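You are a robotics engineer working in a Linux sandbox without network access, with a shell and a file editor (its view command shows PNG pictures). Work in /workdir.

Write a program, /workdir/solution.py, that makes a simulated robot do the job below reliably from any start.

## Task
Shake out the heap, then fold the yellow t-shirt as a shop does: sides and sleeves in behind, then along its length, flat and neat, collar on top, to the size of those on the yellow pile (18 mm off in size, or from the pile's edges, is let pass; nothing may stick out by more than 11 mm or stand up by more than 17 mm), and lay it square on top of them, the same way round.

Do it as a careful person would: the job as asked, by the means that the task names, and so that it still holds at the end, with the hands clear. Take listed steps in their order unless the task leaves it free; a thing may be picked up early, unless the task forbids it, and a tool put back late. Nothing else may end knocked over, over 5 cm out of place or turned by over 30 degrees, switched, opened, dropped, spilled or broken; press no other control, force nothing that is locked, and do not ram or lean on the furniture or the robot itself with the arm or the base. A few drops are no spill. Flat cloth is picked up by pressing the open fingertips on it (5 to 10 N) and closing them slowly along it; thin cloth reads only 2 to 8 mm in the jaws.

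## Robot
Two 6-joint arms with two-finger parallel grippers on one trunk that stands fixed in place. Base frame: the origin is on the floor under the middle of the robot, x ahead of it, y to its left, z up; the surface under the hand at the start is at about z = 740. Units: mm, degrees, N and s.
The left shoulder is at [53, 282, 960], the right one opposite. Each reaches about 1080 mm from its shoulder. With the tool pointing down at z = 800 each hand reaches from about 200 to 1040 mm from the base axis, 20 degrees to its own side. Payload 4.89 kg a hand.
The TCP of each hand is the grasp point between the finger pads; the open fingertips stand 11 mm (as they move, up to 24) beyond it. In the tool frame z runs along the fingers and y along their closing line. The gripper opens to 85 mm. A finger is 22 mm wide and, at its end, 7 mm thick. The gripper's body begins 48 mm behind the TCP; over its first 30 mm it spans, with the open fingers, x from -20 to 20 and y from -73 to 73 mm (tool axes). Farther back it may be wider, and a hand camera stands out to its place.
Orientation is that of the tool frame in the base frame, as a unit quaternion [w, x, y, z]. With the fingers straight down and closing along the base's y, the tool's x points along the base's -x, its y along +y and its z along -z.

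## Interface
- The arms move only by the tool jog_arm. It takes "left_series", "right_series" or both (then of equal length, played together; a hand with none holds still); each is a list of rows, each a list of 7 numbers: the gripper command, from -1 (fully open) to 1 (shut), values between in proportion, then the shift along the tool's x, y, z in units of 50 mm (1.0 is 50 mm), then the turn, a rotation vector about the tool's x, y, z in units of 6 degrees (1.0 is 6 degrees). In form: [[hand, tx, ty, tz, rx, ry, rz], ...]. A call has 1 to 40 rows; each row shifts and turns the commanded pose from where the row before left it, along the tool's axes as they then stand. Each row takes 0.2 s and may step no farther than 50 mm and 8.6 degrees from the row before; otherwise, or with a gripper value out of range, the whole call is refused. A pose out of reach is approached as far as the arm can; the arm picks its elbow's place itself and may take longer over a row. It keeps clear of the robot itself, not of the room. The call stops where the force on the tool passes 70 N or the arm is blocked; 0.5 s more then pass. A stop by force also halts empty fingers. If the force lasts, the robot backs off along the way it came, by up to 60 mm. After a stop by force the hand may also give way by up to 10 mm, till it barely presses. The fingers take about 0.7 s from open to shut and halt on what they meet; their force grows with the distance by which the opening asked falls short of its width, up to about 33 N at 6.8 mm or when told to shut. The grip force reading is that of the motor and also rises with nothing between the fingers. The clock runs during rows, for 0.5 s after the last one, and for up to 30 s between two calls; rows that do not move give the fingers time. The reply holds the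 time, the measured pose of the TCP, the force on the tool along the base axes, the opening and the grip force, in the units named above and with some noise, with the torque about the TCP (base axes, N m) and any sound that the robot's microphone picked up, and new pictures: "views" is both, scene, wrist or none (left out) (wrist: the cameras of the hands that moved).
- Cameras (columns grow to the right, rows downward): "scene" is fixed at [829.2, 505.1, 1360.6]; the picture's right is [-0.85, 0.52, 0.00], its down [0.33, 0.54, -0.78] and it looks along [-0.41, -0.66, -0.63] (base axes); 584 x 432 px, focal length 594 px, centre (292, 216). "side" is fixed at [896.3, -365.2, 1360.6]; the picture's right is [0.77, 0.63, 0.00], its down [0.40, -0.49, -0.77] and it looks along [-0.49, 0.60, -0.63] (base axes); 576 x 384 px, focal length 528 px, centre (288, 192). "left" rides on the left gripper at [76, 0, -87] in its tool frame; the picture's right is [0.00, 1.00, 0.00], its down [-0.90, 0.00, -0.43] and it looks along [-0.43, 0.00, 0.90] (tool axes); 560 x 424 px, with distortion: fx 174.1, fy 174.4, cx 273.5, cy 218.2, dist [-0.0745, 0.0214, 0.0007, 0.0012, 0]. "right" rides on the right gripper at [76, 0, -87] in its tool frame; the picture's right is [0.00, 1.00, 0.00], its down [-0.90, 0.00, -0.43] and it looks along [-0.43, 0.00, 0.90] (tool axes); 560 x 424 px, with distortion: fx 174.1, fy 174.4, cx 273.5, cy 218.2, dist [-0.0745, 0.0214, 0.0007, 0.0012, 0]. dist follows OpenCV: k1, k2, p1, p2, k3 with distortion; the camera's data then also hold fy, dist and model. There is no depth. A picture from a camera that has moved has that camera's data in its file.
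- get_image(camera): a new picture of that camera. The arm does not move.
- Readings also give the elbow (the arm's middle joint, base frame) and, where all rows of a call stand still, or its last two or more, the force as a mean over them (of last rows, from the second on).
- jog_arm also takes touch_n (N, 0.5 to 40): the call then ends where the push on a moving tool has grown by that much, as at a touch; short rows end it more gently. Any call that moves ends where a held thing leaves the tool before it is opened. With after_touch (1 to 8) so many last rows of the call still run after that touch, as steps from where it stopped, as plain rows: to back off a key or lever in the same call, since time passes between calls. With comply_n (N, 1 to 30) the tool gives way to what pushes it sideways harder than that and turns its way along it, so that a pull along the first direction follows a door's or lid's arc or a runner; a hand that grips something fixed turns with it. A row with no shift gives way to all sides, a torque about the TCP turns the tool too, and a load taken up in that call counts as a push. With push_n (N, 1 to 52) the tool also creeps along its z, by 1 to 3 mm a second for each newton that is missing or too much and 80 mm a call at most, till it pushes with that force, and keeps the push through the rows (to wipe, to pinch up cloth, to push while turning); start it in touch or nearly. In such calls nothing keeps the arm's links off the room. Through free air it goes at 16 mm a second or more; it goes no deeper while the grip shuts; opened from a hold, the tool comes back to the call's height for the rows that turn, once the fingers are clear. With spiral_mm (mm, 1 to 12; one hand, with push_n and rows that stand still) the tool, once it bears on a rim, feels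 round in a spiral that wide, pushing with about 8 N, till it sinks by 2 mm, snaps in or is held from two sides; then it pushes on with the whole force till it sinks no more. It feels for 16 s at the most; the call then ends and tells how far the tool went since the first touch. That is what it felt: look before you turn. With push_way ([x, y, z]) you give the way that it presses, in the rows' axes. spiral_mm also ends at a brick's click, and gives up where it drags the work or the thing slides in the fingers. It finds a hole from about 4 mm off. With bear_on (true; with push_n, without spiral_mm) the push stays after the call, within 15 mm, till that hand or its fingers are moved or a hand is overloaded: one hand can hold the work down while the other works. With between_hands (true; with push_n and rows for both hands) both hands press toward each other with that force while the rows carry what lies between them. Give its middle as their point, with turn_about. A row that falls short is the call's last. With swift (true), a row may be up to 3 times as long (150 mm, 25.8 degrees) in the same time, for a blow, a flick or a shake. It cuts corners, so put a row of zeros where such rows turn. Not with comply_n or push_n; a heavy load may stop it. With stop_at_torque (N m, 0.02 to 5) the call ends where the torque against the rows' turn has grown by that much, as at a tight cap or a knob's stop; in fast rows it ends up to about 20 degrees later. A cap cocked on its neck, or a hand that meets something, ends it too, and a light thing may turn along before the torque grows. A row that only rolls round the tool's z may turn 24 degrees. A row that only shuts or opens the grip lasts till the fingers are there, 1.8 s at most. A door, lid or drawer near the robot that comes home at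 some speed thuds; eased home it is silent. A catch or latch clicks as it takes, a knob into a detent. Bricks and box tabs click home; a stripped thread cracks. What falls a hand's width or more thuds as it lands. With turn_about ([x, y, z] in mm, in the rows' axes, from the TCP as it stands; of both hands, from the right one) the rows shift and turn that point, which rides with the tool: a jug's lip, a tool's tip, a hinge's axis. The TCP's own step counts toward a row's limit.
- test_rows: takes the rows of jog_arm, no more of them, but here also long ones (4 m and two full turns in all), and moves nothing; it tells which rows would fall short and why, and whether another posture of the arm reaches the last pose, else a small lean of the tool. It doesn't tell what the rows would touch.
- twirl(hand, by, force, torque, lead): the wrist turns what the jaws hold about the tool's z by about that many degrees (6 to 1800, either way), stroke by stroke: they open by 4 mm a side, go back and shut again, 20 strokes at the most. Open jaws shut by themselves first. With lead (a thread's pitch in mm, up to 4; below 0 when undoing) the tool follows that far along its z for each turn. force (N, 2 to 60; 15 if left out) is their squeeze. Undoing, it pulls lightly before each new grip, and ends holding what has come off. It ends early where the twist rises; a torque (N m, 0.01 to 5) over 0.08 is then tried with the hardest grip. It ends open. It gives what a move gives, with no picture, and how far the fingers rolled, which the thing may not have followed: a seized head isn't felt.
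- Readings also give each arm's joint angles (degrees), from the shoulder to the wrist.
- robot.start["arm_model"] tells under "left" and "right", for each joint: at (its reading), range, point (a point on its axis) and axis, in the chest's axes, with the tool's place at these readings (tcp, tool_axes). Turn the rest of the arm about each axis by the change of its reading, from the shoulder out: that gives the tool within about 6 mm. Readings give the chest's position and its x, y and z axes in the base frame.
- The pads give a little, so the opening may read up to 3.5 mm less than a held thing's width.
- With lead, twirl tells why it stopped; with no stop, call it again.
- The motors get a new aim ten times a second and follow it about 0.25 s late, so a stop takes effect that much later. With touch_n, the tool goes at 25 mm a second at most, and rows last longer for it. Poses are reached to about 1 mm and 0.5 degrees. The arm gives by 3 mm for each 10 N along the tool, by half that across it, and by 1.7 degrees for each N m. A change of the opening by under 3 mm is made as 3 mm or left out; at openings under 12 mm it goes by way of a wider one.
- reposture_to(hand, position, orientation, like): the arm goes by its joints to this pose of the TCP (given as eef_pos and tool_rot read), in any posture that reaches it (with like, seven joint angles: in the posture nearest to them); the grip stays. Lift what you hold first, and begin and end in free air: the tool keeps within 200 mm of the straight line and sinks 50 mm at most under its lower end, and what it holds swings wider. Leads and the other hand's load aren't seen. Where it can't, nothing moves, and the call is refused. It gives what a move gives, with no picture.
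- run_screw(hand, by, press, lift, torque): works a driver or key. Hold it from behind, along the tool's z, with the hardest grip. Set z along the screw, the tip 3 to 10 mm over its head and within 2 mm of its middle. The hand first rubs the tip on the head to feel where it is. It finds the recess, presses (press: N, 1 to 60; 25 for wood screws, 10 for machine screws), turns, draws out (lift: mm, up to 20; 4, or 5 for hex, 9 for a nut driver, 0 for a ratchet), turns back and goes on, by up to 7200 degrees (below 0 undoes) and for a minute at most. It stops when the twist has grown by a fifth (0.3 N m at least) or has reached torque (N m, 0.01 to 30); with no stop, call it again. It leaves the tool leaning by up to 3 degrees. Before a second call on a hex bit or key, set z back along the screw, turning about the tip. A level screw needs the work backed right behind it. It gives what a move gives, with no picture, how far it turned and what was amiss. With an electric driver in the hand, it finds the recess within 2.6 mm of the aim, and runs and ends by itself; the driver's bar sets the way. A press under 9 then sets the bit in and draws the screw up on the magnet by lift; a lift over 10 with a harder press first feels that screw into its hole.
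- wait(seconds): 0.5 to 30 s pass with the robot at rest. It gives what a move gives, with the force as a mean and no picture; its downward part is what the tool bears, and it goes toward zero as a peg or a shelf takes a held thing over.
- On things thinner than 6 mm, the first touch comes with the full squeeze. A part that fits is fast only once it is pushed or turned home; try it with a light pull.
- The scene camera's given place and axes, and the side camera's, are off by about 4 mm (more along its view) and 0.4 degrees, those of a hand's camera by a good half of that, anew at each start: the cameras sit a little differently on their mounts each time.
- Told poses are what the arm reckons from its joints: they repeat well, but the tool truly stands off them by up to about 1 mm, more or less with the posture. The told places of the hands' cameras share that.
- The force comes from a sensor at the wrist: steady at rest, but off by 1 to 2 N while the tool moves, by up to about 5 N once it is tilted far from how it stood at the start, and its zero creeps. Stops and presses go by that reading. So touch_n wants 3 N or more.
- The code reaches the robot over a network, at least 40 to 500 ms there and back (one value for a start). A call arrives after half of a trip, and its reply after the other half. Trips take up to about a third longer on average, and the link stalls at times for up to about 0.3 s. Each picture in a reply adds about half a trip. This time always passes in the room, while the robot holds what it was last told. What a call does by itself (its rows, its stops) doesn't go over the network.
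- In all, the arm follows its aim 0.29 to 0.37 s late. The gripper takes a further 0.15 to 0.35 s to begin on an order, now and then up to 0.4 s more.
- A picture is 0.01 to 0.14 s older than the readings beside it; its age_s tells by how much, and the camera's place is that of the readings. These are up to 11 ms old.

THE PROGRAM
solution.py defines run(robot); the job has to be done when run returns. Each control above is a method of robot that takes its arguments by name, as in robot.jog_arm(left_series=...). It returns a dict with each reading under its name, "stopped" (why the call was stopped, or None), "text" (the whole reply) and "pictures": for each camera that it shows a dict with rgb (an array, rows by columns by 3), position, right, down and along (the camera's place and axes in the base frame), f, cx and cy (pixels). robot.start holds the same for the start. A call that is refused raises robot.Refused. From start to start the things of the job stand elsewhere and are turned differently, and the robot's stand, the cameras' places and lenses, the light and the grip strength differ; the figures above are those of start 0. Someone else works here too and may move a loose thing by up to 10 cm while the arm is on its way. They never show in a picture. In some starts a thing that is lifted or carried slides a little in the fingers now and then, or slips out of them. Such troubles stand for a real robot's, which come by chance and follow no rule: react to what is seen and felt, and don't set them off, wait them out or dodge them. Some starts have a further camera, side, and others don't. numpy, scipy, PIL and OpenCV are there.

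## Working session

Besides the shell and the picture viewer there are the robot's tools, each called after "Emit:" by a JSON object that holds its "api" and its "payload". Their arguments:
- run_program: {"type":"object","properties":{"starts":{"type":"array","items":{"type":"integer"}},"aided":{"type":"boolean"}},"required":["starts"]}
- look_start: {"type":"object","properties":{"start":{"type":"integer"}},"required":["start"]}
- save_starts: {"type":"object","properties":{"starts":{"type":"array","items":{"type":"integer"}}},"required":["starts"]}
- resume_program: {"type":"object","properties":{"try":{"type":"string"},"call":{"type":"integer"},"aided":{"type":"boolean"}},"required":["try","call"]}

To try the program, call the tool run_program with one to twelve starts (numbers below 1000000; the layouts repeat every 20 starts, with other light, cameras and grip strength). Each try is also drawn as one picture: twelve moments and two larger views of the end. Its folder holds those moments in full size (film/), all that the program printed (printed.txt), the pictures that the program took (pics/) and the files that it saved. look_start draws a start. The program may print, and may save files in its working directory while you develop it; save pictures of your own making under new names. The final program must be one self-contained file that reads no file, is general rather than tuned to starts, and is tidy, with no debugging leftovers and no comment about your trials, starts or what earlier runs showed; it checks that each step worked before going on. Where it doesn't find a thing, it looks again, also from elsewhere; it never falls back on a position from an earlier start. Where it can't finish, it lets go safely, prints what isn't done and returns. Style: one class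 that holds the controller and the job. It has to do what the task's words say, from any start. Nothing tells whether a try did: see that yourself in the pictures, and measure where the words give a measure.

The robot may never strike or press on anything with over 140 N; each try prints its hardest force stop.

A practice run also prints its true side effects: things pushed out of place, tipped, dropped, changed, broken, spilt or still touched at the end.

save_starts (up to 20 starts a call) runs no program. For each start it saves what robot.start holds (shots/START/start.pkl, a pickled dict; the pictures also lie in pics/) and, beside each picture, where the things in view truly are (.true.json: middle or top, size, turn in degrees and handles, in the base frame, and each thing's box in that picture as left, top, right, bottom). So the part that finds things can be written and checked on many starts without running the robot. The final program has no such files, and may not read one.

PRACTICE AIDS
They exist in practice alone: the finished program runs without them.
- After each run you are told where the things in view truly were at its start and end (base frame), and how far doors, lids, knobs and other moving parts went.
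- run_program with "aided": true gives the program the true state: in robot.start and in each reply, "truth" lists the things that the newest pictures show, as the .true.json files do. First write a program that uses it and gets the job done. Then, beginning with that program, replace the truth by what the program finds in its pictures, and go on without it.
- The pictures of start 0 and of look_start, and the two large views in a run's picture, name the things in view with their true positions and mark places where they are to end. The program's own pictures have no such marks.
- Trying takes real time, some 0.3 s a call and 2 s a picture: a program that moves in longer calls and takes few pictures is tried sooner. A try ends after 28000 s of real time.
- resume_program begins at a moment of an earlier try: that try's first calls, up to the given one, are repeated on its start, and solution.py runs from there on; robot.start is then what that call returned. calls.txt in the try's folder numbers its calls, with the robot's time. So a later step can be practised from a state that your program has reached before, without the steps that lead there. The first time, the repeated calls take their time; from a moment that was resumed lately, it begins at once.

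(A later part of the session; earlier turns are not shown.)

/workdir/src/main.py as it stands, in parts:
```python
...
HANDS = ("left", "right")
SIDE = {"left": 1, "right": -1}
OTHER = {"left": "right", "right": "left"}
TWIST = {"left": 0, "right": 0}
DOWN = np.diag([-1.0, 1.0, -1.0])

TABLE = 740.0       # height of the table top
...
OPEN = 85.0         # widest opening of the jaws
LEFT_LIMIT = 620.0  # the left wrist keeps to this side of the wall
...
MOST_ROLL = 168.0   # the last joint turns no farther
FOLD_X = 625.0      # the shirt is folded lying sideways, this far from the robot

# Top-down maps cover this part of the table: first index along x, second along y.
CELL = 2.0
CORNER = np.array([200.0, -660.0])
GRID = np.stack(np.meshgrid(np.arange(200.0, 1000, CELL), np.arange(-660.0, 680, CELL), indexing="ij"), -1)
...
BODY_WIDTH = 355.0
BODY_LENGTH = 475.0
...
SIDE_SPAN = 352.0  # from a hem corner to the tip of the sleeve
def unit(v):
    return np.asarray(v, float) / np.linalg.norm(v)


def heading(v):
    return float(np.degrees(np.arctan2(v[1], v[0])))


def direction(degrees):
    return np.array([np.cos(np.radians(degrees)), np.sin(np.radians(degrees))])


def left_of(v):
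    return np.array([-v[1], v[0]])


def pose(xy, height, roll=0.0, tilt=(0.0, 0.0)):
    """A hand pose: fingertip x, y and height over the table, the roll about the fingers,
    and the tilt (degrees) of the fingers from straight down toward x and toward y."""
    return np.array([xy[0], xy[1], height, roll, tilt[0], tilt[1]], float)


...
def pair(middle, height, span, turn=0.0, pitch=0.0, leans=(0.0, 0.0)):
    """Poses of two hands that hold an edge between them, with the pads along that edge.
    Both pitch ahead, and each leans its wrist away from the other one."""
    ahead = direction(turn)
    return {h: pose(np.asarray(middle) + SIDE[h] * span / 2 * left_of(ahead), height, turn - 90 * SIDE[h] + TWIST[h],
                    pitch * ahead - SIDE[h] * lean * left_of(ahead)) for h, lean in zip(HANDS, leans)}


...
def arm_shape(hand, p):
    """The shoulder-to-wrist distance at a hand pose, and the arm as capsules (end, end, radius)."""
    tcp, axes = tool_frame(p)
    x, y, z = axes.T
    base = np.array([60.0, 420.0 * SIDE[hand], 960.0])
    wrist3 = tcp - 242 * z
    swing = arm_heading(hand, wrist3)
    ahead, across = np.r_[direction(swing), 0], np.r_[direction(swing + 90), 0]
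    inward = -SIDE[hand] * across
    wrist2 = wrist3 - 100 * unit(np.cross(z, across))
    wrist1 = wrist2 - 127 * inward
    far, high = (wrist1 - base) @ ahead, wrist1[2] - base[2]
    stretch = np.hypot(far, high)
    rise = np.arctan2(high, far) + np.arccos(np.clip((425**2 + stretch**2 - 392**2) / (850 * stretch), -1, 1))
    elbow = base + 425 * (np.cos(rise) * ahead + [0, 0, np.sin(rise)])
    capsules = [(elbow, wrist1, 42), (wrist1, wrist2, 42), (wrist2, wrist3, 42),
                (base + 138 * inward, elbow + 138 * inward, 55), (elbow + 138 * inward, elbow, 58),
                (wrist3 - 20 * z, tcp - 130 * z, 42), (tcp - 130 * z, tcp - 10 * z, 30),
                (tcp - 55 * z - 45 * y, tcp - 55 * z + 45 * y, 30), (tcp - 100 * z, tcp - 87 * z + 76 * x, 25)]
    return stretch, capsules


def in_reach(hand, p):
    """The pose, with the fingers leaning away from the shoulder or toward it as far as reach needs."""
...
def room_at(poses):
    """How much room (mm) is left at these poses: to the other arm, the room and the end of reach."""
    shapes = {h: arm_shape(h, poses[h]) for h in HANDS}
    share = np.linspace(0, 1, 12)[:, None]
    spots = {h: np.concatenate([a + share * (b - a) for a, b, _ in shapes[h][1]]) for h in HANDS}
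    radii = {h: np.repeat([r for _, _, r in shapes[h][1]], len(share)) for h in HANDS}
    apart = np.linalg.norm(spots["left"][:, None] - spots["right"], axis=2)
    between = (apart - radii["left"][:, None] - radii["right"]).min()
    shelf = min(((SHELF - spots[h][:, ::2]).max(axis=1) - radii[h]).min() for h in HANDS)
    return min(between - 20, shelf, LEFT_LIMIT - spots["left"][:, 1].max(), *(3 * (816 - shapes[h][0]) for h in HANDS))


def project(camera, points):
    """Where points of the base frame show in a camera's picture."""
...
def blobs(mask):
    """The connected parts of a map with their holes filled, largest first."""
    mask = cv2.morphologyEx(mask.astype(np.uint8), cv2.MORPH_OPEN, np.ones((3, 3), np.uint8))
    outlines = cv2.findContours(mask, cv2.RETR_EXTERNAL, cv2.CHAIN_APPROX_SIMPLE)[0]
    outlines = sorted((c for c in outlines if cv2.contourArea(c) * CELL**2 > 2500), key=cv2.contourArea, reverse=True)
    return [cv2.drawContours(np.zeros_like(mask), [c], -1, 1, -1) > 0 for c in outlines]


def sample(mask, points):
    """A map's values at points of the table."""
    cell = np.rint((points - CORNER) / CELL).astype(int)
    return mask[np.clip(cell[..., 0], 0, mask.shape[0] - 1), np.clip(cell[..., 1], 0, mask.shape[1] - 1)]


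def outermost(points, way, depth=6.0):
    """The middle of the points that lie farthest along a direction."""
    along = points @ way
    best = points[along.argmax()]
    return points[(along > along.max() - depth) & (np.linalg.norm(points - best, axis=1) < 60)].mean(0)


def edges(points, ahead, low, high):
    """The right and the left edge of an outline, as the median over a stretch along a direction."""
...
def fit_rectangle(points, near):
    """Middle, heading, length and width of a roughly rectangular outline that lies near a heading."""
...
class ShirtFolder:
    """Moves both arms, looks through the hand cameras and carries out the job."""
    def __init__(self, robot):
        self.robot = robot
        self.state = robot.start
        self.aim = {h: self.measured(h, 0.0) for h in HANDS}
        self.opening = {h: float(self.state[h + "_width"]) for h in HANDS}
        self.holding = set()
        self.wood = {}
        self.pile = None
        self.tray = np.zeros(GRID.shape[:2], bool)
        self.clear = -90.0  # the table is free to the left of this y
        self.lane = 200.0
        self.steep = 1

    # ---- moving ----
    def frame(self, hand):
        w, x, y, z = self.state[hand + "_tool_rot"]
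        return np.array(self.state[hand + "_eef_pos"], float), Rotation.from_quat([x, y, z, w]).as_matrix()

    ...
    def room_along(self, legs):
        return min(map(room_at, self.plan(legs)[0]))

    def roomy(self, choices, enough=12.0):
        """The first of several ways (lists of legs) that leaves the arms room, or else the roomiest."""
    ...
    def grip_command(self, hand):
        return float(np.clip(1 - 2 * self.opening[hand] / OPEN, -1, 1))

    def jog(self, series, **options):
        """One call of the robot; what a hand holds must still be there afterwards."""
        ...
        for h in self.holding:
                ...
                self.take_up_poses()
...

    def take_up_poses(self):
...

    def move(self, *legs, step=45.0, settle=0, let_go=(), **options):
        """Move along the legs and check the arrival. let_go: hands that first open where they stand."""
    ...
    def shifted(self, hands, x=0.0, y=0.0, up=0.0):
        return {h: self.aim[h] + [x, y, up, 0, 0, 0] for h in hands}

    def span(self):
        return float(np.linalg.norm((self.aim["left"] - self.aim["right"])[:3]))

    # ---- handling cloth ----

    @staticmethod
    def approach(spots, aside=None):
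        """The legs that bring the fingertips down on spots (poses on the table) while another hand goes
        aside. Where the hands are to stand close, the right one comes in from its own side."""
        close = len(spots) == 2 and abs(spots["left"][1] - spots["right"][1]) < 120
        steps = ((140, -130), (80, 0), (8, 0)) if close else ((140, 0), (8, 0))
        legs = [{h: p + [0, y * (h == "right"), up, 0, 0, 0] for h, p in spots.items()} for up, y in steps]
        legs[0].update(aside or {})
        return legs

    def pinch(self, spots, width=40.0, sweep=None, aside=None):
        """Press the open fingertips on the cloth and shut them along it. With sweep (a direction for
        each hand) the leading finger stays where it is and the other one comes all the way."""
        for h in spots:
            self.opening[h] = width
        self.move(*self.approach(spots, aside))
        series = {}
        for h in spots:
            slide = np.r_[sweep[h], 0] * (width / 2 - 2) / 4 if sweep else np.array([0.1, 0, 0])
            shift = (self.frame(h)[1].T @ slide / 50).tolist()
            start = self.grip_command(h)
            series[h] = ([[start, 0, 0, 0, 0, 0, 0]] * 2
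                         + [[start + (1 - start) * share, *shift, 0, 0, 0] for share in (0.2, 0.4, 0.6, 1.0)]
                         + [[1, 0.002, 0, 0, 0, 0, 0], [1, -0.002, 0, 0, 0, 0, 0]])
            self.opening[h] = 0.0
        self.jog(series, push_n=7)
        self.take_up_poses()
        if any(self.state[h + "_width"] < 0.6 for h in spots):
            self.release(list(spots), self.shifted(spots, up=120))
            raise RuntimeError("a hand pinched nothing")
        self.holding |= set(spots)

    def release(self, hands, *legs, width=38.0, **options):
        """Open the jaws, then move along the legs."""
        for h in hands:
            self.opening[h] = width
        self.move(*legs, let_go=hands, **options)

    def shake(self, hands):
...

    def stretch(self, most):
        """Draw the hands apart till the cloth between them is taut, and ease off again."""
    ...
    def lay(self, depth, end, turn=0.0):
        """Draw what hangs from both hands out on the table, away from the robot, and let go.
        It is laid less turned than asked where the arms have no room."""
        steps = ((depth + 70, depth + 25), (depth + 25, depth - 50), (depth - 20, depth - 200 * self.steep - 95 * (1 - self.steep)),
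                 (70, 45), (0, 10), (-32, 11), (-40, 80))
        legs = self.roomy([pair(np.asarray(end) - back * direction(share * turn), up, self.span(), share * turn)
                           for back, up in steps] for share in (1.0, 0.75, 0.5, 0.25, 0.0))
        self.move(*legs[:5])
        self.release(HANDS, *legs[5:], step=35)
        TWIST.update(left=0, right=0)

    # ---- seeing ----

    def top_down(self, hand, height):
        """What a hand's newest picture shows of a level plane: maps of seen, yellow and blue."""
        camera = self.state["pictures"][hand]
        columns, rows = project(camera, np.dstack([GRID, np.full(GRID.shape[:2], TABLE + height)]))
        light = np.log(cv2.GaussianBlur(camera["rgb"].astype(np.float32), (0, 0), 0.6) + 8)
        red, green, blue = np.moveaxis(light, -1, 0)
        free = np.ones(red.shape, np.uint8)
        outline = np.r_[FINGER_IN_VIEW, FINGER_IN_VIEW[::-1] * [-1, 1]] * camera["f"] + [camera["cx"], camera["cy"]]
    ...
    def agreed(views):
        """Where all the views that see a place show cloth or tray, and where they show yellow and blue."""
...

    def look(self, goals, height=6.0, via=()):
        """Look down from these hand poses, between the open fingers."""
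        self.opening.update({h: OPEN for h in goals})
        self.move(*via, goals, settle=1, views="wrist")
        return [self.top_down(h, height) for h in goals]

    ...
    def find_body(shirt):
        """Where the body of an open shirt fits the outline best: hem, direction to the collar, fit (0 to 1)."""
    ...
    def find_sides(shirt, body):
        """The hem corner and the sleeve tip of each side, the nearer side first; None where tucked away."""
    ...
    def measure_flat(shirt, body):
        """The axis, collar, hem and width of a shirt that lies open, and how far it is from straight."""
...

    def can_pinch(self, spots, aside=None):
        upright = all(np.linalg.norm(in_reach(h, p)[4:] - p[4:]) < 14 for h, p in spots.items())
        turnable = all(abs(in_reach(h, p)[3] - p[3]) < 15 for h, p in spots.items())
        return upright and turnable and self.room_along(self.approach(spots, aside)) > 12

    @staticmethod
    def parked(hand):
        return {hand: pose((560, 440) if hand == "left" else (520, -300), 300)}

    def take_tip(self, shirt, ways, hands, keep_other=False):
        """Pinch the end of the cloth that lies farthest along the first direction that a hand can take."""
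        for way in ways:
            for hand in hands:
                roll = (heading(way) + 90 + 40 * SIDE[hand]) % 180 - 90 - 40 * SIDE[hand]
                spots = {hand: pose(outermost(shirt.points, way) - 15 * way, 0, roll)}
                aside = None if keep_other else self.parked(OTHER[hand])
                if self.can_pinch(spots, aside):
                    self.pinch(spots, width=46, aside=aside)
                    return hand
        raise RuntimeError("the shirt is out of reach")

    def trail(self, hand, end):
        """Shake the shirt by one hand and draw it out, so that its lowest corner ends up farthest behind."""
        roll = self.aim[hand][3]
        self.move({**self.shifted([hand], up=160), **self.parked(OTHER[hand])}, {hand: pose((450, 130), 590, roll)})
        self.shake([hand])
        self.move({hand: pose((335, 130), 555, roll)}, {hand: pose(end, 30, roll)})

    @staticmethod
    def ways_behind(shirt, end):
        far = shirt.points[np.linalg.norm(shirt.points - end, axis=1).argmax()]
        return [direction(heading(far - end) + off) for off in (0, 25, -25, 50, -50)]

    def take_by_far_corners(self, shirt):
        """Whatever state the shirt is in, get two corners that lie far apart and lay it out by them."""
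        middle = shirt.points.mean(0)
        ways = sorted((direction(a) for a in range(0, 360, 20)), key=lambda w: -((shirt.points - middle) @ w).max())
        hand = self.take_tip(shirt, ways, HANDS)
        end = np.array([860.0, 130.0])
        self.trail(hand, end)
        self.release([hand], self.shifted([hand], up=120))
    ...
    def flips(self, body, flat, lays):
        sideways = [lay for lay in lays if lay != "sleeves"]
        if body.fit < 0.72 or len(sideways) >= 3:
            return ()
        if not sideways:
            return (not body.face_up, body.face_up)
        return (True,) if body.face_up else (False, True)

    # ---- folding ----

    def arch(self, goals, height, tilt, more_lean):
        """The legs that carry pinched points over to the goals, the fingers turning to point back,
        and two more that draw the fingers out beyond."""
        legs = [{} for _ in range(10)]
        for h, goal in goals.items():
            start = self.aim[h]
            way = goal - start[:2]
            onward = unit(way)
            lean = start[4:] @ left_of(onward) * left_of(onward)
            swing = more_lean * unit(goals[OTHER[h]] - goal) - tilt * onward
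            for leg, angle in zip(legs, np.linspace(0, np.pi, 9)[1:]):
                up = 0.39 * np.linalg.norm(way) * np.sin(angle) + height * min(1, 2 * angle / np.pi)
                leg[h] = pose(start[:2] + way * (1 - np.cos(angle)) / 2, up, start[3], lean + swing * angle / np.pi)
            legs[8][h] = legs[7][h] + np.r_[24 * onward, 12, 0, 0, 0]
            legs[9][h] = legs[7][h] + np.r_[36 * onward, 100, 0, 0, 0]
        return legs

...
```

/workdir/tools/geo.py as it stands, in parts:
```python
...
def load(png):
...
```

```bash
cd /workdir && python3 - <<'EOF'
s=open('src/main.py').read()
def rep(a,b,n=1):
    global s
    assert s.count(a)==n,(s.count(a),a)
    s=s.replace(a,b)
def between(a,b,new):
    global s
    i=s.index(a); j=s.index(b,i) if b else len(s)
    s=s[:i]+new+s[j:]

rep('TWIST = {"left": 0, "right": 0}\n','')
rep(' + TWIST[h],',',')
rep('FOLD_X = 625.0      # the shirt is folded lying sideways, this far from the robot\n',
    'TRUNK = 130.0       # the arms keep this far from the robot\'s upright axis\n'
    'FOLD_X = 625.0      # the shirt is folded lying sideways, this far from the robot\n'
    'TIME_LIMIT = 1900.0\n')
rep('(elbow + 138 * inward, elbow, 58)','(elbow + 138 * inward, elbow, 66)')
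rep('''"""How much room (mm) is left at these poses: to the other arm, the room and the end of reach."""''',
    '''"""How much room (mm) is left at these poses: to the other arm, the trunk, the room and the end of reach."""''')
rep('''    return min(between - 20, shelf, LEFT_LIMIT - spots["left"][:, 1].max(), *(3 * (816 - shapes[h][0]) for h in HANDS))''',
    '''    trunk = min((np.linalg.norm(spots[h][:, :2], axis=1) - radii[h]).min() for h in HANDS) - TRUNK
    reach = 3 * (816 - max(shapes[h][0] for h in HANDS))
    return min(between - 20, trunk, shelf, LEFT_LIMIT - spots["left"][:, 1].max(), reach)''')
rep('''        self.lane = 200.0
        self.steep = 1
''','''        self.lane = 200.0   # the shirt is shaken out around this y
        self.on_pile = False
''')

between('    def pinch(self, spots','    def release(self','''    def clear_of_tray(self, points, margin):
        tray = GRID[self.tray][::7]
        return all(np.linalg.norm(tray - point[:2], axis=1).min() > margin for point in points)

    def pinch(self, spots, width, sweep=None, least=0.6, aside=None):
        """Set the open fingertips on cloth that lies on the table, and take hold of it."""
        if not self.clear_of_tray(spots.values(), 30):
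            raise RuntimeError("the cloth lies too near the tray")
        self.opening.update(dict.fromkeys(spots, width))
        self.move(*self.approach(spots, aside))
        return self.take_hold(list(spots), sweep, least)

    def take_hold(self, hands, sweep=None, least=0.6):
        """Press the fingertips on the cloth and shut them along it; tells whether they hold enough.
        With sweep (a direction) the leading finger stays where it is and the other comes all the way."""
        series = {}
        for h in hands:
            slide = np.array([0.1, 0]) if sweep is None else sweep * (self.opening[h] / 2 - 2) / 4
            shift = (self.frame(h)[1].T @ np.r_[slide, 0] / 50).tolist()
            start = self.grip_command(h)
            series[h] = ([[start, 0, 0, 0, 0, 0, 0]] * 2
                         + [[start + (1 - start) * share, *shift, 0, 0, 0] for share in (0.2, 0.4, 0.6, 1.0)]
                         + [[1, 0.002, 0, 0, 0, 0, 0], [1, -0.002, 0, 0, 0, 0, 0]])
            self.opening[h] = 0.0
        self.jog(series, push_n=7)
        self.take_up_poses()
        if all(least <= self.state[h + "_width"] < 18 for h in hands):
            self.holding |= set(hands)
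            return True
        back = np.zeros(2) if sweep is None else -30 * sweep
        self.release(hands, self.shifted(hands, *back / 2, 10), self.shifted(hands, *back, 14), self.shifted(hands, *back, 120))
        return False

''')
rep("(depth - 20, depth - 200 * self.steep - 95 * (1 - self.steep))","(depth - 20, depth - 150)")
rep("        TWIST.update(left=0, right=0)\n\n    # ---- seeing","\n    # ---- seeing")

between('    def look(self, goals','    @staticmethod\n    def find_body','''    def look(self, goals, height):
        """Look down from these hand poses, between the open fingers."""
        self.opening.update(dict.fromkeys(goals, OPEN))
        self.move(goals, settle=1, views="wrist")
        return [self.top_down(h, height) for h in goals]

    def look_for_shirt(self, goals, height=6.0):
        """The outline of the loose shirt and of the print on it, or None. What the pile hides is left out."""
        views = self.look(goals, height)
        for hand, (seen, _, _) in zip(goals, views):
            eye = np.asarray(self.state["pictures"][hand]["position"])
            for level in (0, 45, 90):
                seen &= ~sample(self.tray, GRID + (eye[:2] - GRID) * level / (eye[2] - TABLE))
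        filled, yellow, blue = self.agreed(views)
        for part in blobs(filled):
            if (part & yellow).sum() > 0.4 * part.sum() and part.sum() * CELL**2 > 10000:
                return SimpleNamespace(mask=part, points=GRID[part], blue=part & blue)
        return None

    def overview(self, ahead=0.0, aside=0.0, up=0.0):
        return self.look_for_shirt({h: pose((630 + ahead, self.lane + aside + 140 * SIDE[h]), 370 + up) for h in HANDS})

    def find_shirt(self):
        """Look for the loose shirt with both hands, from other places if need be."""
        for place in ((0, 0, 0), (-140, 0, 40), (100, 60, 0), (0, -300, 40)):
            shirt = self.overview(*place)
            if shirt:
                return shirt
        self.on_pile = True
        raise RuntimeError("the shirt is not in sight on the table")

    def look_at_folded(self, middle, height):
        """Look from over two opposite corners, so that thick edges show at their true places."""
        goals = {h: pose(middle + [70 + 100 * SIDE[h], 130 * SIDE[h]], height) for h in HANDS}
        return self.look_for_shirt(goals, 12.0) or self.find_shirt()

    def find_pile(self):
        """Find the tray and measure the top shirt on it."""
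        for x, y in ((600, -250), (480, -330), (720, -330), (600, -50)):
            views = self.look({"left": pose((600, y + 480), 360), "right": pose((x, y), 360)}, 14.0)
            filled, yellow, blue = self.agreed(views[1:])
            for part in blobs(filled):
                middle, size, _ = cv2.minAreaRect(GRID[part].astype(np.float32))
                boxy = part.sum() * CELL**2 > 0.85 * size[0] * size[1]
                if boxy and 180 < min(size) and max(size) < 350 and (part & blue).sum() > 0.15 * part.sum():
                    self.tray = cv2.dilate(part.astype(np.uint8), np.ones((9, 9), np.uint8)) > 0
                    self.clear = float(np.clip(GRID[part][:, 1].max() + 45, -80, 20))
                    self.lane = float(np.clip(self.clear + 240, 185, 230))
                    self.pile = self.measure_pile(np.array(middle))
                    return
        raise RuntimeError("the pile is not in sight")

    def top_of_pile(self, middle, height):
        """The outline of the cloth on the tray, and the print on top. Seen from across the pile,
        each edge of the top shirt hides the one below it."""
        views = []
        for offset in ((-20, -90), (120, -90), (120, 90), (-20, 90)):
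            views += self.look({"right": pose(middle + offset, height + 152)}, height)
        _, yellow, blue = self.agreed(views)
        cloth = [GRID[part] for part in blobs(yellow) if (part & self.tray).any()]
        if not cloth:
            raise RuntimeError("the pile is not in sight")
        hull = cv2.convexHull(np.rint((np.concatenate(cloth) - CORNER)[:, ::-1] / CELL).astype(np.int32))
        top = cv2.fillConvexPoly(np.zeros(yellow.shape, np.uint8), hull, 1)
        inner = cv2.erode(top, np.ones((7, 7), np.uint8)) > 0
        prints = blobs(cv2.morphologyEx((blue & inner).astype(np.uint8), cv2.MORPH_CLOSE, np.ones((7, 7), np.uint8)))
        return GRID[top > 0], GRID[prints[0]] if prints else np.empty((0, 2))

    def measure_pile(self, middle):
        """The place and size of the pile's top shirt; the print tells which end has the collar."""
        outline, logo = self.top_of_pile(middle, 38.0)
        if len(outline) * CELL**2 < 25000 or not len(logo):
            raise RuntimeError("the pile is not in sight")
        pile = fit_rectangle(outline, heading(outline.mean(0) - logo.mean(0)))
        # The rounded edges lie in shade and are not seen as yellow.
        pile.middle += 3 * direction(pile.turn)
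        pile.length += 10
        pile.width += 4
        pile.logo = logo
        return pile

''')

between('    def can_pinch(self','    # ---- folding ----','''    def can_pinch(self, spots, aside=None):
        upright = all(np.linalg.norm(in_reach(h, p)[4:] - p[4:]) < 14 for h, p in spots.items())
        turnable = all(abs(in_reach(h, p)[3] - p[3]) < 15 for h, p in spots.items())
        return (upright and turnable and self.clear_of_tray(spots.values(), 40)
                and self.room_along(self.approach(spots, aside)) > 12)

    @staticmethod
    def parked(hand):
        return {hand: pose((560, 440) if hand == "left" else (520, -300), 300)}

    def take_tip(self, shirt, ways, hands, keep_other=False):
        """Pinch the end of the cloth that lies farthest along the first direction that a hand can take."""
        for way in ways:
            for hand in hands:
                roll = (heading(way) + 90 + 40 * SIDE[hand]) % 180 - 90 - 40 * SIDE[hand]
                spots = {hand: pose(outermost(shirt.points, way) - 15 * way, 0, roll)}
                aside = None if keep_other else self.parked(OTHER[hand])
                if self.can_pinch(spots, aside):
                    if self.pinch(spots, 46, aside=aside):
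                        return hand
                    raise RuntimeError("the hand pinched nothing")
        raise RuntimeError("the shirt is out of reach")

    def trail(self, hand, end):
        """Shake the shirt by one hand and draw it out, so that its lowest corner ends up farthest behind."""
        roll = self.aim[hand][3]
        rise = min(430 if self.on_pile else 160, 590 - self.aim[hand][2])
        self.move({**self.shifted([hand], up=rise), **self.parked(OTHER[hand])}, {hand: pose((450, 130), 590, roll)})
        self.on_pile = False
        self.shake([hand])
        self.move({hand: pose((335, 130), 555, roll)}, {hand: pose(end, 30, roll)})

    def put_down(self, hand):
        self.trail(hand, (860, 130))
        self.release([hand], self.shifted([hand], up=120))

    @staticmethod
    def ways_behind(shirt, end):
        far = shirt.points[np.linalg.norm(shirt.points - end, axis=1).argmax()]
        return [direction(heading(far - end) + off) for off in (0, 25, -25, 50, -50)]

    def take_by_far_corners(self, shirt):
        """Whatever state the shirt is in, get two corners that lie far apart and lay it out by them."""
        middle = shirt.points.mean(0)
        ways = sorted((direction(a) for a in range(0, 360, 20)), key=lambda w: -((shirt.points - middle) @ w).max())
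        self.put_down(self.take_tip(shirt, ways, HANDS))
        shirt = self.find_shirt()
        self.take_tip(shirt, self.ways_behind(shirt, (860, 130)), ["right"])
        end = (890, self.lane - 225)
        self.trail("right", end)
        shirt = self.look_for_shirt({"left": pose((560, 190), 300)})
        if not shirt:
            raise RuntimeError("the shirt is not in sight")
        self.take_tip(shirt, self.ways_behind(shirt, end), ["left"], keep_other=True)
        return self.lay_wide()

    def lifts(self, start, height):
        """Ways to lift what both hands hold at these poses till it hangs in front of the robot."""
        middle = (start["left"] + start["right"])[:2] / 2
        between = (start["left"] - start["right"])[:2]
        span, turn = np.linalg.norm(between), (heading(between) + 90) % 360 - 180
        leans = np.array([-SIDE[h] * start[h][4:] @ between / span for h in HANDS])
        goal = np.array([500.0, self.lane])
        for lag, rise in ((2.0, 0.6), (1.0, 0.6), (0.5, 1.0), (0.5, 1.6)):
            yield [{h: start[h] + [0, 0, 60, 0, 0, 0] for h in HANDS}] + [
                pair(middle + share * (goal - middle), 70 + share**rise * 310, span, turn * (1 - share**lag), 0,
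                     (1 - share**2) * leans) for share in (0.33, 0.67, 1.0)] + [pair(goal, height, span)]

    def take_pair(self, shirt, points, bites=(22, 22), scoop=None):
        """Pinch two corners of the cloth (the left hand's first), if the hands can. With scoop (the way
        into the cloth) the fingers take up the very edge, which leaves no crease."""
        along = unit(points[0] - points[1])
        turn = (heading(along) + 90) % 360 - 180
        places = []
        for point, bite in zip(points, bites):
            into = unit(shirt.points[np.linalg.norm(shirt.points - point, axis=1) < 50].mean(0) - point)
            places.append(point + (bite * into if scoop is None else 15 * scoop + 20 * (into @ along) * along))
        dip = 0 if scoop is None else 10 * scoop
        for leans in ((0, 0), (0, 20), (20, 0), (20, 20), (0, -20), (0, 35)):
            spots = {h: pose(place, 0, turn - 90 * SIDE[h], dip - SIDE[h] * lean * along)
                     for h, place, lean in zip(HANDS, places, leans)}
            if self.can_pinch(spots) and any(self.room_along(self.approach(spots) + legs) > 14
                                             for legs in self.lifts(spots, 380)):
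                if self.pinch(spots, 42, scoop):
                    return True
                raise RuntimeError("a hand pinched nothing")
        return False

    def lift_pair(self, height, widest):
        """Lift what both hands hold, stretch it and shake it."""
        self.move(*self.roomy(self.lifts(self.aim, height), 22))
        self.stretch(min(widest - self.span(), 130))
        self.shake(HANDS)

    def lay_wide(self):
        """Lay the shirt out by two corners that lie far apart; returns where they end up."""
        self.lift_pair(380, 540)
        self.lay(340, (770, self.lane))
        return [self.aim[h][:2] - [40, 0] for h in HANDS]

    def turn_over(self, shirt, corner, sleeve, scoop=False, bite=22):
        """Take the shirt by a hem corner and its sleeve, if the hands can, and lay it out sideways,
        the other face up."""
        inward = direction(heading(corner - sleeve) - 90)
        order = 1 if (shirt.points.mean(0) - corner) @ inward > 0 else -1
        if not self.take_pair(shirt, (corner, sleeve)[::order], (bite, 22)[::order], order * inward if scoop else None):
            return False
        self.lift_pair(550, SIDE_SPAN)
        if order > 0:
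            self.lay(490, (FOLD_X + 190, self.clear + 305), 13)
        else:
            self.lay(490, (FOLD_X + 190, self.clear + 10 + self.span() / 2), -11)
        return True

    def take_by_trailing_corner(self, shirt, ends):
        """From a shirt laid out by far corners, take the corner that trails and its neighbour."""
        tip = outermost(shirt.points, np.array([-1.0, 0.0]))
        nearby = [shirt.points[np.linalg.norm(shirt.points - end, axis=1) < 120] for end in ends]
        if not all(map(len, nearby)):
            return False
        ends = [outermost(points, unit([0.5, SIDE[h]])) for h, points in zip(HANDS, nearby)]
        end = min(ends, key=lambda e: np.linalg.norm(e - tip))
        if (ends[0] + ends[1])[0] / 2 - tip[0] > 280:
            return self.turn_over(shirt, end, tip, bite=12)
        return self.turn_over(shirt, tip, end)

    def take_by_side(self, shirt, body, sides):
        """Turn an open shirt over by a side that shows whole."""
        return body.fit > 0.72 and any(self.turn_over(shirt, corner, sleeve, scoop=body.fit > 0.82)
                                       for corner, sleeve in sides if corner is not None and sleeve is not None)

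    def take_by_sleeves(self, shirt, sides):
        """Let the shirt hang from both sleeves, so that the hem falls free and front and back meet again."""
        tips = sorted((sleeve for _, sleeve in sides if sleeve is not None), key=lambda tip: -tip[1])
        return len(tips) == 2 and any(self.take_pair(shirt, tips[::order]) for order in (1, -1)) and self.lay_wide()

    def slack(self):
        """The checks are strict at first and let a few millimetres more pass as time goes by."""
        return min(self.state["t"] / 150, 7.0)

    def lies_ready(self, body, flat):
        """Face down, flat and straight, with both sleeves spread, where the hands can fold it."""
        if not flat or body.face_up or body.fit < 0.9:
            return False
        middle, slack = flat.collar + BODY_LENGTH / 2 * flat.ahead, self.slack()
        return (abs(flat.ahead[0]) < 0.25 and abs(middle[0] - FOLD_X) < 50 and -25 < middle[1] - self.clear - 240 < 50
                and flat.lengths.min() > BODY_LENGTH - 12 - 3 * slack and np.ptp(flat.lengths) < 18 + 2 * slack
                and flat.widths.min() > BODY_WIDTH - 20 - 2 * slack and abs(flat.slant) < 4 + slack / 2
                and flat.sleeves.min() > 6000 - 350 * slack)

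    def shake_out(self):
        """Work the shirt, step by step, from whatever state it is in till it lies ready to be folded."""
        ends, turns, hangs = None, 0, 0
        while self.state["t"] < TIME_LIMIT - 120:
            shirt = self.find_shirt()
            body = self.find_body(shirt)
            if body.fit > (0.62 if turns or hangs else 0.72):
                flat, sides = self.measure_flat(shirt, body), self.find_sides(shirt, body)
                if self.lies_ready(body, flat):
                    return flat
                if (turns < 2 or body.face_up and turns < 5) and self.take_by_side(shirt, body, sides):
                    ends, turns = None, turns + 1
                    continue
                if hangs < 3 and (turns or not hangs) and (ends := self.take_by_sleeves(shirt, sides)):
                    turns, hangs = 0, hangs + 1
                    continue
                if 2 <= turns < 4 and self.take_by_side(shirt, body, sides):
                    ends, turns = None, turns + 1
                    continue
            if ends and self.take_by_trailing_corner(shirt, ends):
                ends, turns = None, 1
            else:
                ends, turns, hangs = self.take_by_far_corners(shirt), 0, 0
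        raise RuntimeError("the shirt would not lie flat")

''')

between('    def arch(self',None,'''    def arch(self, goals, height, tilt, more_lean, stroke):
        """The legs that carry pinched points over to the goals, the fingers turning to point back,
        and three more that stroke the edge flat as the open fingers are drawn out beyond."""
        legs = [{} for _ in range(11)]
        for h, goal in goals.items():
            start = self.aim[h]
            way = goal - start[:2]
            onward = unit(way)
            lean = start[4:] @ left_of(onward) * left_of(onward)
            swing = more_lean * unit(goals[OTHER[h]] - goal) - tilt * onward
            for leg, angle in zip(legs, np.linspace(0, np.pi, 9)[1:]):
                up = 0.39 * np.linalg.norm(way) * np.sin(angle) + height * min(1, 2 * angle / np.pi)
                leg[h] = pose(start[:2] + way * (1 - np.cos(angle)) / 2, up, start[3], lean + swing * angle / np.pi)
            for leg, (beyond, up) in zip(legs[8:], ((stroke / 2, 5), (stroke, 10), (stroke + 8, 100))):
                leg[h] = legs[7][h] + np.r_[beyond * onward, up, 0, 0, 0]
        return legs

    def fold_over(self, goals, height, tilt, stroke):
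        """Carry the pinched edge over to the goals and let go."""
        legs = self.roomy((self.arch(goals, height, max(tilt - less, 0), lean, stroke)
                           for less, lean in ((0, 0), (0, 10), (12, 0), (12, 10), (25, 0), (25, 10), (40, 15))), 20)
        self.move(*legs[:8], step=35)
        self.release(HANDS, *legs[8:], width=26, step=30)

    @staticmethod
    def looks(look, *place):
        """Fresh looks at the shirt, for a pinch that may have to be tried again."""
        for _ in range(3):
            yield look(*place)
        raise RuntimeError("the hands get no hold of the cloth")

    def fold_side(self, flat, side):
        """Fold a side in, by its sleeve and its hem corner."""
        outward = side * left_of(flat.ahead)
        turn = heading(outward * np.sign(outward[0]))
        hem = flat.lengths[1 + side]
        for shirt in self.looks(self.find_shirt):
            along, out = (shirt.points - flat.collar) @ flat.ahead, (shirt.points - flat.collar) @ outward
            arm, foot = (along > 90) & (along < 165), abs(along - hem + 28) < 12
            if not (arm.any() and foot.any()):
                raise RuntimeError("the shirt has been moved")
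            sleeve = outermost(shirt.points[arm], outward, 5.0) - 12 * outward
            corner = flat.collar + (hem - 24) * flat.ahead + (out[foot].max() - 13) * outward
            points = dict(zip(HANDS, sorted((sleeve, corner), key=lambda p: -p[1])))
            if self.pinch({h: pose(points[h], 0, turn - 90 * SIDE[h], -6 * outward) for h in HANDS}, 35, -outward, 1.8):
                break
        goals = {}
        for h in HANDS:
            held = self.aim[h][:2]
            beyond = -3 if points[h] is sleeve else 16
            goals[h] = held - outward * (2 * ((held - flat.collar) @ outward - self.pile.width / 2) + beyond)
        self.fold_over(goals, 20, 50, self.side_stroke)

    def check_sides(self, shirt, flat):
        """Both edges must run straight from the chest to the hem, as far apart as the pile is wide."""
        at = flat.collar @ flat.ahead
        found = np.array([edges(shirt.points, flat.ahead, at + s - 12, at + s + 12) for s in (60, 140, 240, 330, 415)])
        chest = found[:3].mean(0)
        outside = (found - chest) * [-1, 1]
        slack = self.slack()
        if (abs(np.ptp(chest) - self.pile.width + 10) > 11 + slack or abs(outside[:3]).max() > 8 + slack
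                or outside[3:].max() > 10 + slack or outside[3:].min() < -24 - slack):
            raise RuntimeError("the sides are not folded straight")

    def end_points(self, shirt, ahead, inset):
        """Two points on the end of the folded shirt, this far in from its sides: the left one first."""
        end = (shirt.points @ ahead).max()
        right, left = edges(shirt.points, ahead, end - 60, end - 25)
        return [across * left_of(ahead) - edges(shirt.points, left_of(ahead), across - 10, across + 10)[0] * ahead
                for across in (left - inset, right + inset)]

    def pinch_end(self, points, ahead, rolls, bite, tilt, least):
        """Scoop up all the layers at two points of an end (for the left and the right hand)."""
        width = bite + 6
        apart = unit(points[0] - points[1])
        for lean in (10, 15, 20):
            spots = {h: pose(point - (bite - width / 2) * ahead, 0, roll, -tilt * ahead - SIDE[h] * lean * apart)
                     for h, point, roll in zip(HANDS, points, rolls)}
            if self.room_along(self.approach(spots)) > 25:
                break
        return self.pinch(spots, width, -ahead, least)

    def fold_length(self, flat):
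        """Bring the hem over to the shoulders, with the left hand at the farther corner."""
        ahead = flat.ahead
        away = left_of(ahead) * np.sign(left_of(ahead)[0])
        for shirt in self.looks(self.look_at_folded, flat.collar + BODY_LENGTH / 2 * ahead, 330):
            self.check_sides(shirt, flat)
            corners = sorted(self.end_points(shirt, ahead, 28), key=lambda p: -p[0])
            if self.pinch_end(corners, ahead, [heading(away)] * 2, self.hem_bite, 9, 2.5):
                break
        collar = np.percentile(shirt.points @ ahead, 0.1)
        middle = edges(shirt.points, ahead, collar + 50, collar + 200).mean() * left_of(ahead)
        along = 2 * (collar + self.pile.length + 7) - np.mean([self.aim[h][:2] @ ahead for h in HANDS])
        self.fold_over({h: along * ahead + middle + SIDE[h] * self.span() / 2 * away for h in HANDS}, *self.hem_lay)
        return middle + (collar + self.pile.length / 2) * ahead

    side_stroke, hem_bite, hem_lay, drag = 40, 40, (28, 55, 48), 0

    # ---- stacking ----

    def measure_packet(self, shirt, ahead):
        """The place and size of the folded shirt, which must match the pile with nothing sticking out."""
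        packet = fit_rectangle(shirt.points, heading(ahead))
        across = (shirt.points - packet.middle) @ left_of(direction(packet.turn))
        slack = self.slack()
        if (abs(packet.length - self.pile.length + 1) > 12 + slack or abs(packet.width - self.pile.width + 4) > 12 + slack
                or abs(across).max() - packet.width / 2 > 9 + slack):
            raise RuntimeError("the folded shirt does not match the pile")
        return packet

    def stack(self, middle, ahead):
        """Take the folded shirt by its fold, let it hang and lay it on the pile, collar on top."""
        for shirt in self.looks(self.look_at_folded, middle, 250):
            packet = self.measure_packet(shirt, ahead)
            ahead = direction(packet.turn)
            rolls = [packet.turn - 90 * SIDE[h] for h in HANDS]
            if self.pinch_end(self.end_points(shirt, ahead, 27), ahead, rolls, 36, 6, 4.0):
                break
        span = self.span()
        held = (self.aim["left"] + self.aim["right"])[:2] / 2
        off_middle = (held - packet.middle) @ left_of(ahead)
        hanging = held - 100 * ahead
        lift = ((held - 10 * ahead, 55, 1), (held - 90 * ahead, 185, 1), (hanging, 290, 1),
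                ((hanging + [600, 60]) / 2, 310, 0.5), ((600, 60), 310, 0))
        self.move(*self.roomy(([pair(place, up, span, share * packet.turn, 0, (12 + share * lean,) * 2)
                                for place, up, share in lift] for lean in (0, 6, 13, 20)), 22), step=35)
        pile, way = self.pile, direction(self.pile.turn)
        end = 18 - packet.length / 2
        steps = ((225 + self.drag, 300, 0.6), (212 + self.drag, 255, 0.6), (160 + self.drag, 203, 0.6),
                 (50 + self.drag / 2, 98, 0.8), (0, 60, 1), (-25, 90, 1), (-28, 150, 0.5))
        stances = ((22, (15, 10), 28), (15, (25, 10), 28), (15, (25, 10), 14), (10, (30, 5), 12), (0, (30, 0), 0))
        legs = self.roomy(([pair(pile.middle + (end + max(along, -back)) * way + off_middle * left_of(way), up,
                                 span + 20 * (along < 0), pile.turn, share * pitch, leans) for along, up, share in steps]
                           for pitch, leans, back in stances), 25)
        self.on_pile = True
        self.move(legs[0], step=40, settle=2)
        self.move(*legs[1:5], step=25)
        self.release(HANDS, *legs[5:], step=25)

    def fault_on_pile(self):
        """What is amiss with the shirt on the pile, or None. It must stay within the pile's edges,
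        and its print must lie whole where that of the shirt below does."""
        pile = self.pile
        if self.overview():
            return "the shirt is not on the pile"
        outline, logo = self.top_of_pile(pile.middle, 68.0)
        axes = np.array([direction(pile.turn), left_of(direction(pile.turn))]).T
        beyond = abs((outline - pile.middle) @ axes).max(axis=0) - [pile.length / 2, pile.width / 2]
        if (beyond > [22, 12]).any():
            return "the shirt stands out over the pile's edge"
        if len(logo) < 0.75 * len(pile.logo) or abs((logo.mean(0) - pile.logo.mean(0)) @ axes).max() > 20:
            return "the shirt's front does not lie square on top"
        return None

    def take_off_pile(self):
        """If the shirt is not on the table, feel for it on the pile, lift it off and put it down."""
        if self.overview():
            self.on_pile = False
            return
        for offset in ((40, 0), (-40, 0), (0, 50), (0, -50)):
            self.opening["right"] = 46
            spot = self.pile.middle + offset
            self.move({"right": pose(spot, 260, 90), **self.parked("left")}, {"right": pose(spot, 130, 90)})
            self.move({"right": pose(spot, 30, 90)}, touch_n=3)
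            if self.take_hold(["right"]):
                return self.put_down("right")
        raise RuntimeError("the shirt is not to be found")

    # ---- the job ----

    def let_go(self):
        """Open and raise the hands; what hangs from them is first put down on the clear part of the table."""
        self.take_up_poses()
        carrying = [h for h in HANDS if h in self.holding and self.state[h + "_width"] >= 0.6 and self.aim[h][2] > 70][-1:]
        self.holding = set()
        free = [h for h in HANDS if h not in carrying]
        self.release(free, {h: self.aim[h] + [0, 0, max(0, 130 - self.aim[h][2]), 0, 0, 0] for h in free})
        for hand in carrying:
            self.put_down(hand)

    def fold_and_stack(self):
        flat = self.shake_out()
        for side in (1, -1):
            self.fold_side(flat, side)
        middle = self.fold_length(flat)
        self.find_pile()
        self.stack(middle, flat.ahead)

    def work(self):
        """Do the job; after a setback let go safely and go on from how the shirt then lies."""
        amiss, stacked = "the shirt does not lie folded on the pile", 0
        for _ in range(30):
            try:
                if not self.pile:
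                    self.find_pile()
                if self.on_pile:
                    amiss, stacked = self.fault_on_pile(), stacked + 1
                    if not amiss or stacked > 3 or self.state["t"] > TIME_LIMIT - 550:
                        break
                    print(f"Beginning again: {amiss}.")
                    self.take_off_pile()
                if self.state["t"] > TIME_LIMIT - 120:
                    break
                self.fold_and_stack()
            except (RuntimeError, self.robot.Refused) as setback:
                print(f"Setback: {setback}.")
                try:
                    self.let_go()
                except (RuntimeError, self.robot.Refused) as trouble:
                    print(f"Setback while letting go: {trouble}.")
        print(f"Not done: {amiss}." if amiss else "The shirt lies folded on the pile.")


def run(robot):
    ShirtFolder(robot).work()
''')
open('src/main.py','w').write(s)
EOF
python3 -m pyflakes src/main.py 2>/dev/null; wc -l src/main.py; awk 'length>125' src/main.py | head
cat > tmp/endchk.py <<'EOF'
import sys,glob,re,ast; sys.path.insert(0,'/workdir/tools'); sys.path.insert(0,'/workdir/src')
import geo
from main import *
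np.set_printoptions(suppress=True)
for r in sys.argv[1:]:
    d='runs/'+r; log=open(d+'/log.txt').read(); P=ast.literal_eval(re.findall(r"< measure_pile (\{.*\})",log)[0]); c=np.array(P['middle'])
    pics=[p for p in sorted(glob.glob(d+'/pics/*_right.png')) if not p.endswith('000_right.png')]
    f=ShirtFolder.__new__(ShirtFolder); f.wood={}; f.tray=np.linalg.norm(GRID-c,axis=2)<120
    q=pics[:5]+pics[-4:]
    def look(goals,h):
        f.state={'pictures':{'right':geo.load(q.pop(0))}}; return [f.top_down('right',h)]
    f.look=look; look(0,14); p=f.measure_pile(c); ax=np.array([direction(p.turn),left_of(direction(p.turn))]).T
    o,l=f.top_of_pile(c,68.); O=(o-p.middle)@ax
    t=ast.literal_eval(re.findall(r"END t=\d+ (\{.*\})",log)[0]); K=(np.array(t['corners']+[t['neck']])[:,:2]-p.middle)@ax
    print(r,'pile',(p.middle-c).round(),round(p.turn-P['turn'],1),round(p.length),round(p.width),'logo',((p.logo.mean(0)-p.middle)@ax).round(),len(p.logo),'| after',O.min(0).round(),O.max(0).round(),'logo',((l.mean(0)-p.logo.mean(0))@ax).round(),round(len(l)/len(p.logo),2),'| truth',K.min(0).round(),K.max(0).round())
EOF
python3 tmp/endchk.py 022_start41 022_start44 022_start46 022_start51 021_start20 021_start23 021_start24 021_start26 021_start29 021_start38
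```

```text
967 src/main.py
        self.release(hands, self.shifted(hands, *back / 2, 10), self.shifted(hands, *back, 14), self.shifted(hands, *back, 120))
022_start41 pile [ 1. -1.] 1.0 240 211 logo [-59.  -1.] 1024 | after [-145.  -99.] [101. 111.] logo [-3.  9.] 2.34 | truth [-137.  -97.] [104. 101.]
022_start44 pile [ 1. -0.] -0.6 233 207 logo [-66.  10.] 2149 | after [-138. -101.] [107. 107.] logo [15. -6.] 1.19 | truth [-131. -106.] [119. 109.]
022_start46 pile [-0.  1.] -0.1 236 211 logo [-66.   8.] 2032 | after [-137. -104.] [102. 105.] logo [10. -0.] 1.27 | truth [-129. -100.] [109. 105.]
022_start51 pile [0. 0.] 0.0 236 211 logo [-66.  10.] 2082 | after [-134. -109.] [103. 103.] logo [ 15. -10.] 0.89 | truth [-130. -113.] [108.  97.]
021_start20 pile [0. 0.] -0.2 237 210 logo [-67.   6.] 1874 | after [-131. -114.] [100. 116.] logo [14. -6.] 1.29 | truth [-131. -107.] [110. 126.]
021_start23 pile [ 1. -1.] 0.6 238 209 logo [-60.  -2.] 1215 | after [-136. -115.] [ 86. 116.] logo [ -6. -11.] 1.02 | truth [-130. -112.] [ 87. 119.]
021_start24 pile [ 0. -0.] 0.1 234 209 logo [-66.  10.] 2185 | after [-131. -107.] [110. 107.] logo [15. -5.] 1.2 | truth [-126. -106.] [112. 102.]
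021_start26 pile [ 1. -0.] 0.1 234 210 logo [-65.  12.] 2146 | after [-100.  -74.] [114. 135.] logo [ 8. 11.] 0.63 | truth [-117. -113.] [110. 103.]
021_start29 pile [ 1. -0.] -0.1 235 208 logo [-65.  10.] 2158 | after [-135. -113.] [ 94. 120.] logo [-5. 14.] 0.57 | truth [-140. -113.] [ 94. 118.]
021_start38 pile [ 0. -0.] -0.1 234 209 logo [-66.   8.] 2055 | after [-122. -107.] [108. 110.] logo [20. -6.] 0.88 | truth [-115. -107.] [113.  99.]
```

```bash
cd /workdir && cat > tmp/endviz.py <<'EOF'
import sys,glob,re,ast; sys.path.insert(0,'/workdir/tools'); sys.path.insert(0,'/workdir/src')
import geo
from main import *
cols=[]
for r in sys.argv[1:]:
    d='runs/'+r; log=open(d+'/log.txt').read(); P=ast.literal_eval(re.findall(r"< measure_pile (\{.*\})",log)[0]); c=np.array(P['middle'])
    pics=[p for p in sorted(glob.glob(d+'/pics/*_right.png')) if not p.endswith('000_right.png')]
    f=ShirtFolder.__new__(ShirtFolder); f.wood={}
    def view(p,h): f.state={'pictures':{'right':geo.load(p)}}; return f.top_down('right',h)
    view(pics[0],14); a=direction(P['turn']); s=np.arange(150,-150,-1.5); Q=c+s[:,None,None]*a+s[None,:,None]*left_of(a); col=[]
    for pp,h in ((pics[1:5],42),(pics[-4:],68)):
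        fi,y,b=f.agreed([view(p,h) for p in pp]); cam=geo.load(pp[0]); u,v=geo.project(cam,np.dstack([Q,np.full(Q.shape[:2],740+h)]))
        col+=[cv2.remap(cam['rgb'],u.astype('f4'),v.astype('f4'),cv2.INTER_LINEAR)[:,:,::-1],np.dstack([sample(b,Q),sample(y,Q),sample(y,Q)]).astype('u1')*255]
    cols.append(np.vstack(col))
cv2.imwrite('tmp/m.png',np.hstack(cols))
EOF
python3 tmp/endviz.py 022_start41 022_start44 022_start46 022_start51 021_start23 021_start24 021_start29 021_start38
```

```text
(no output)
```

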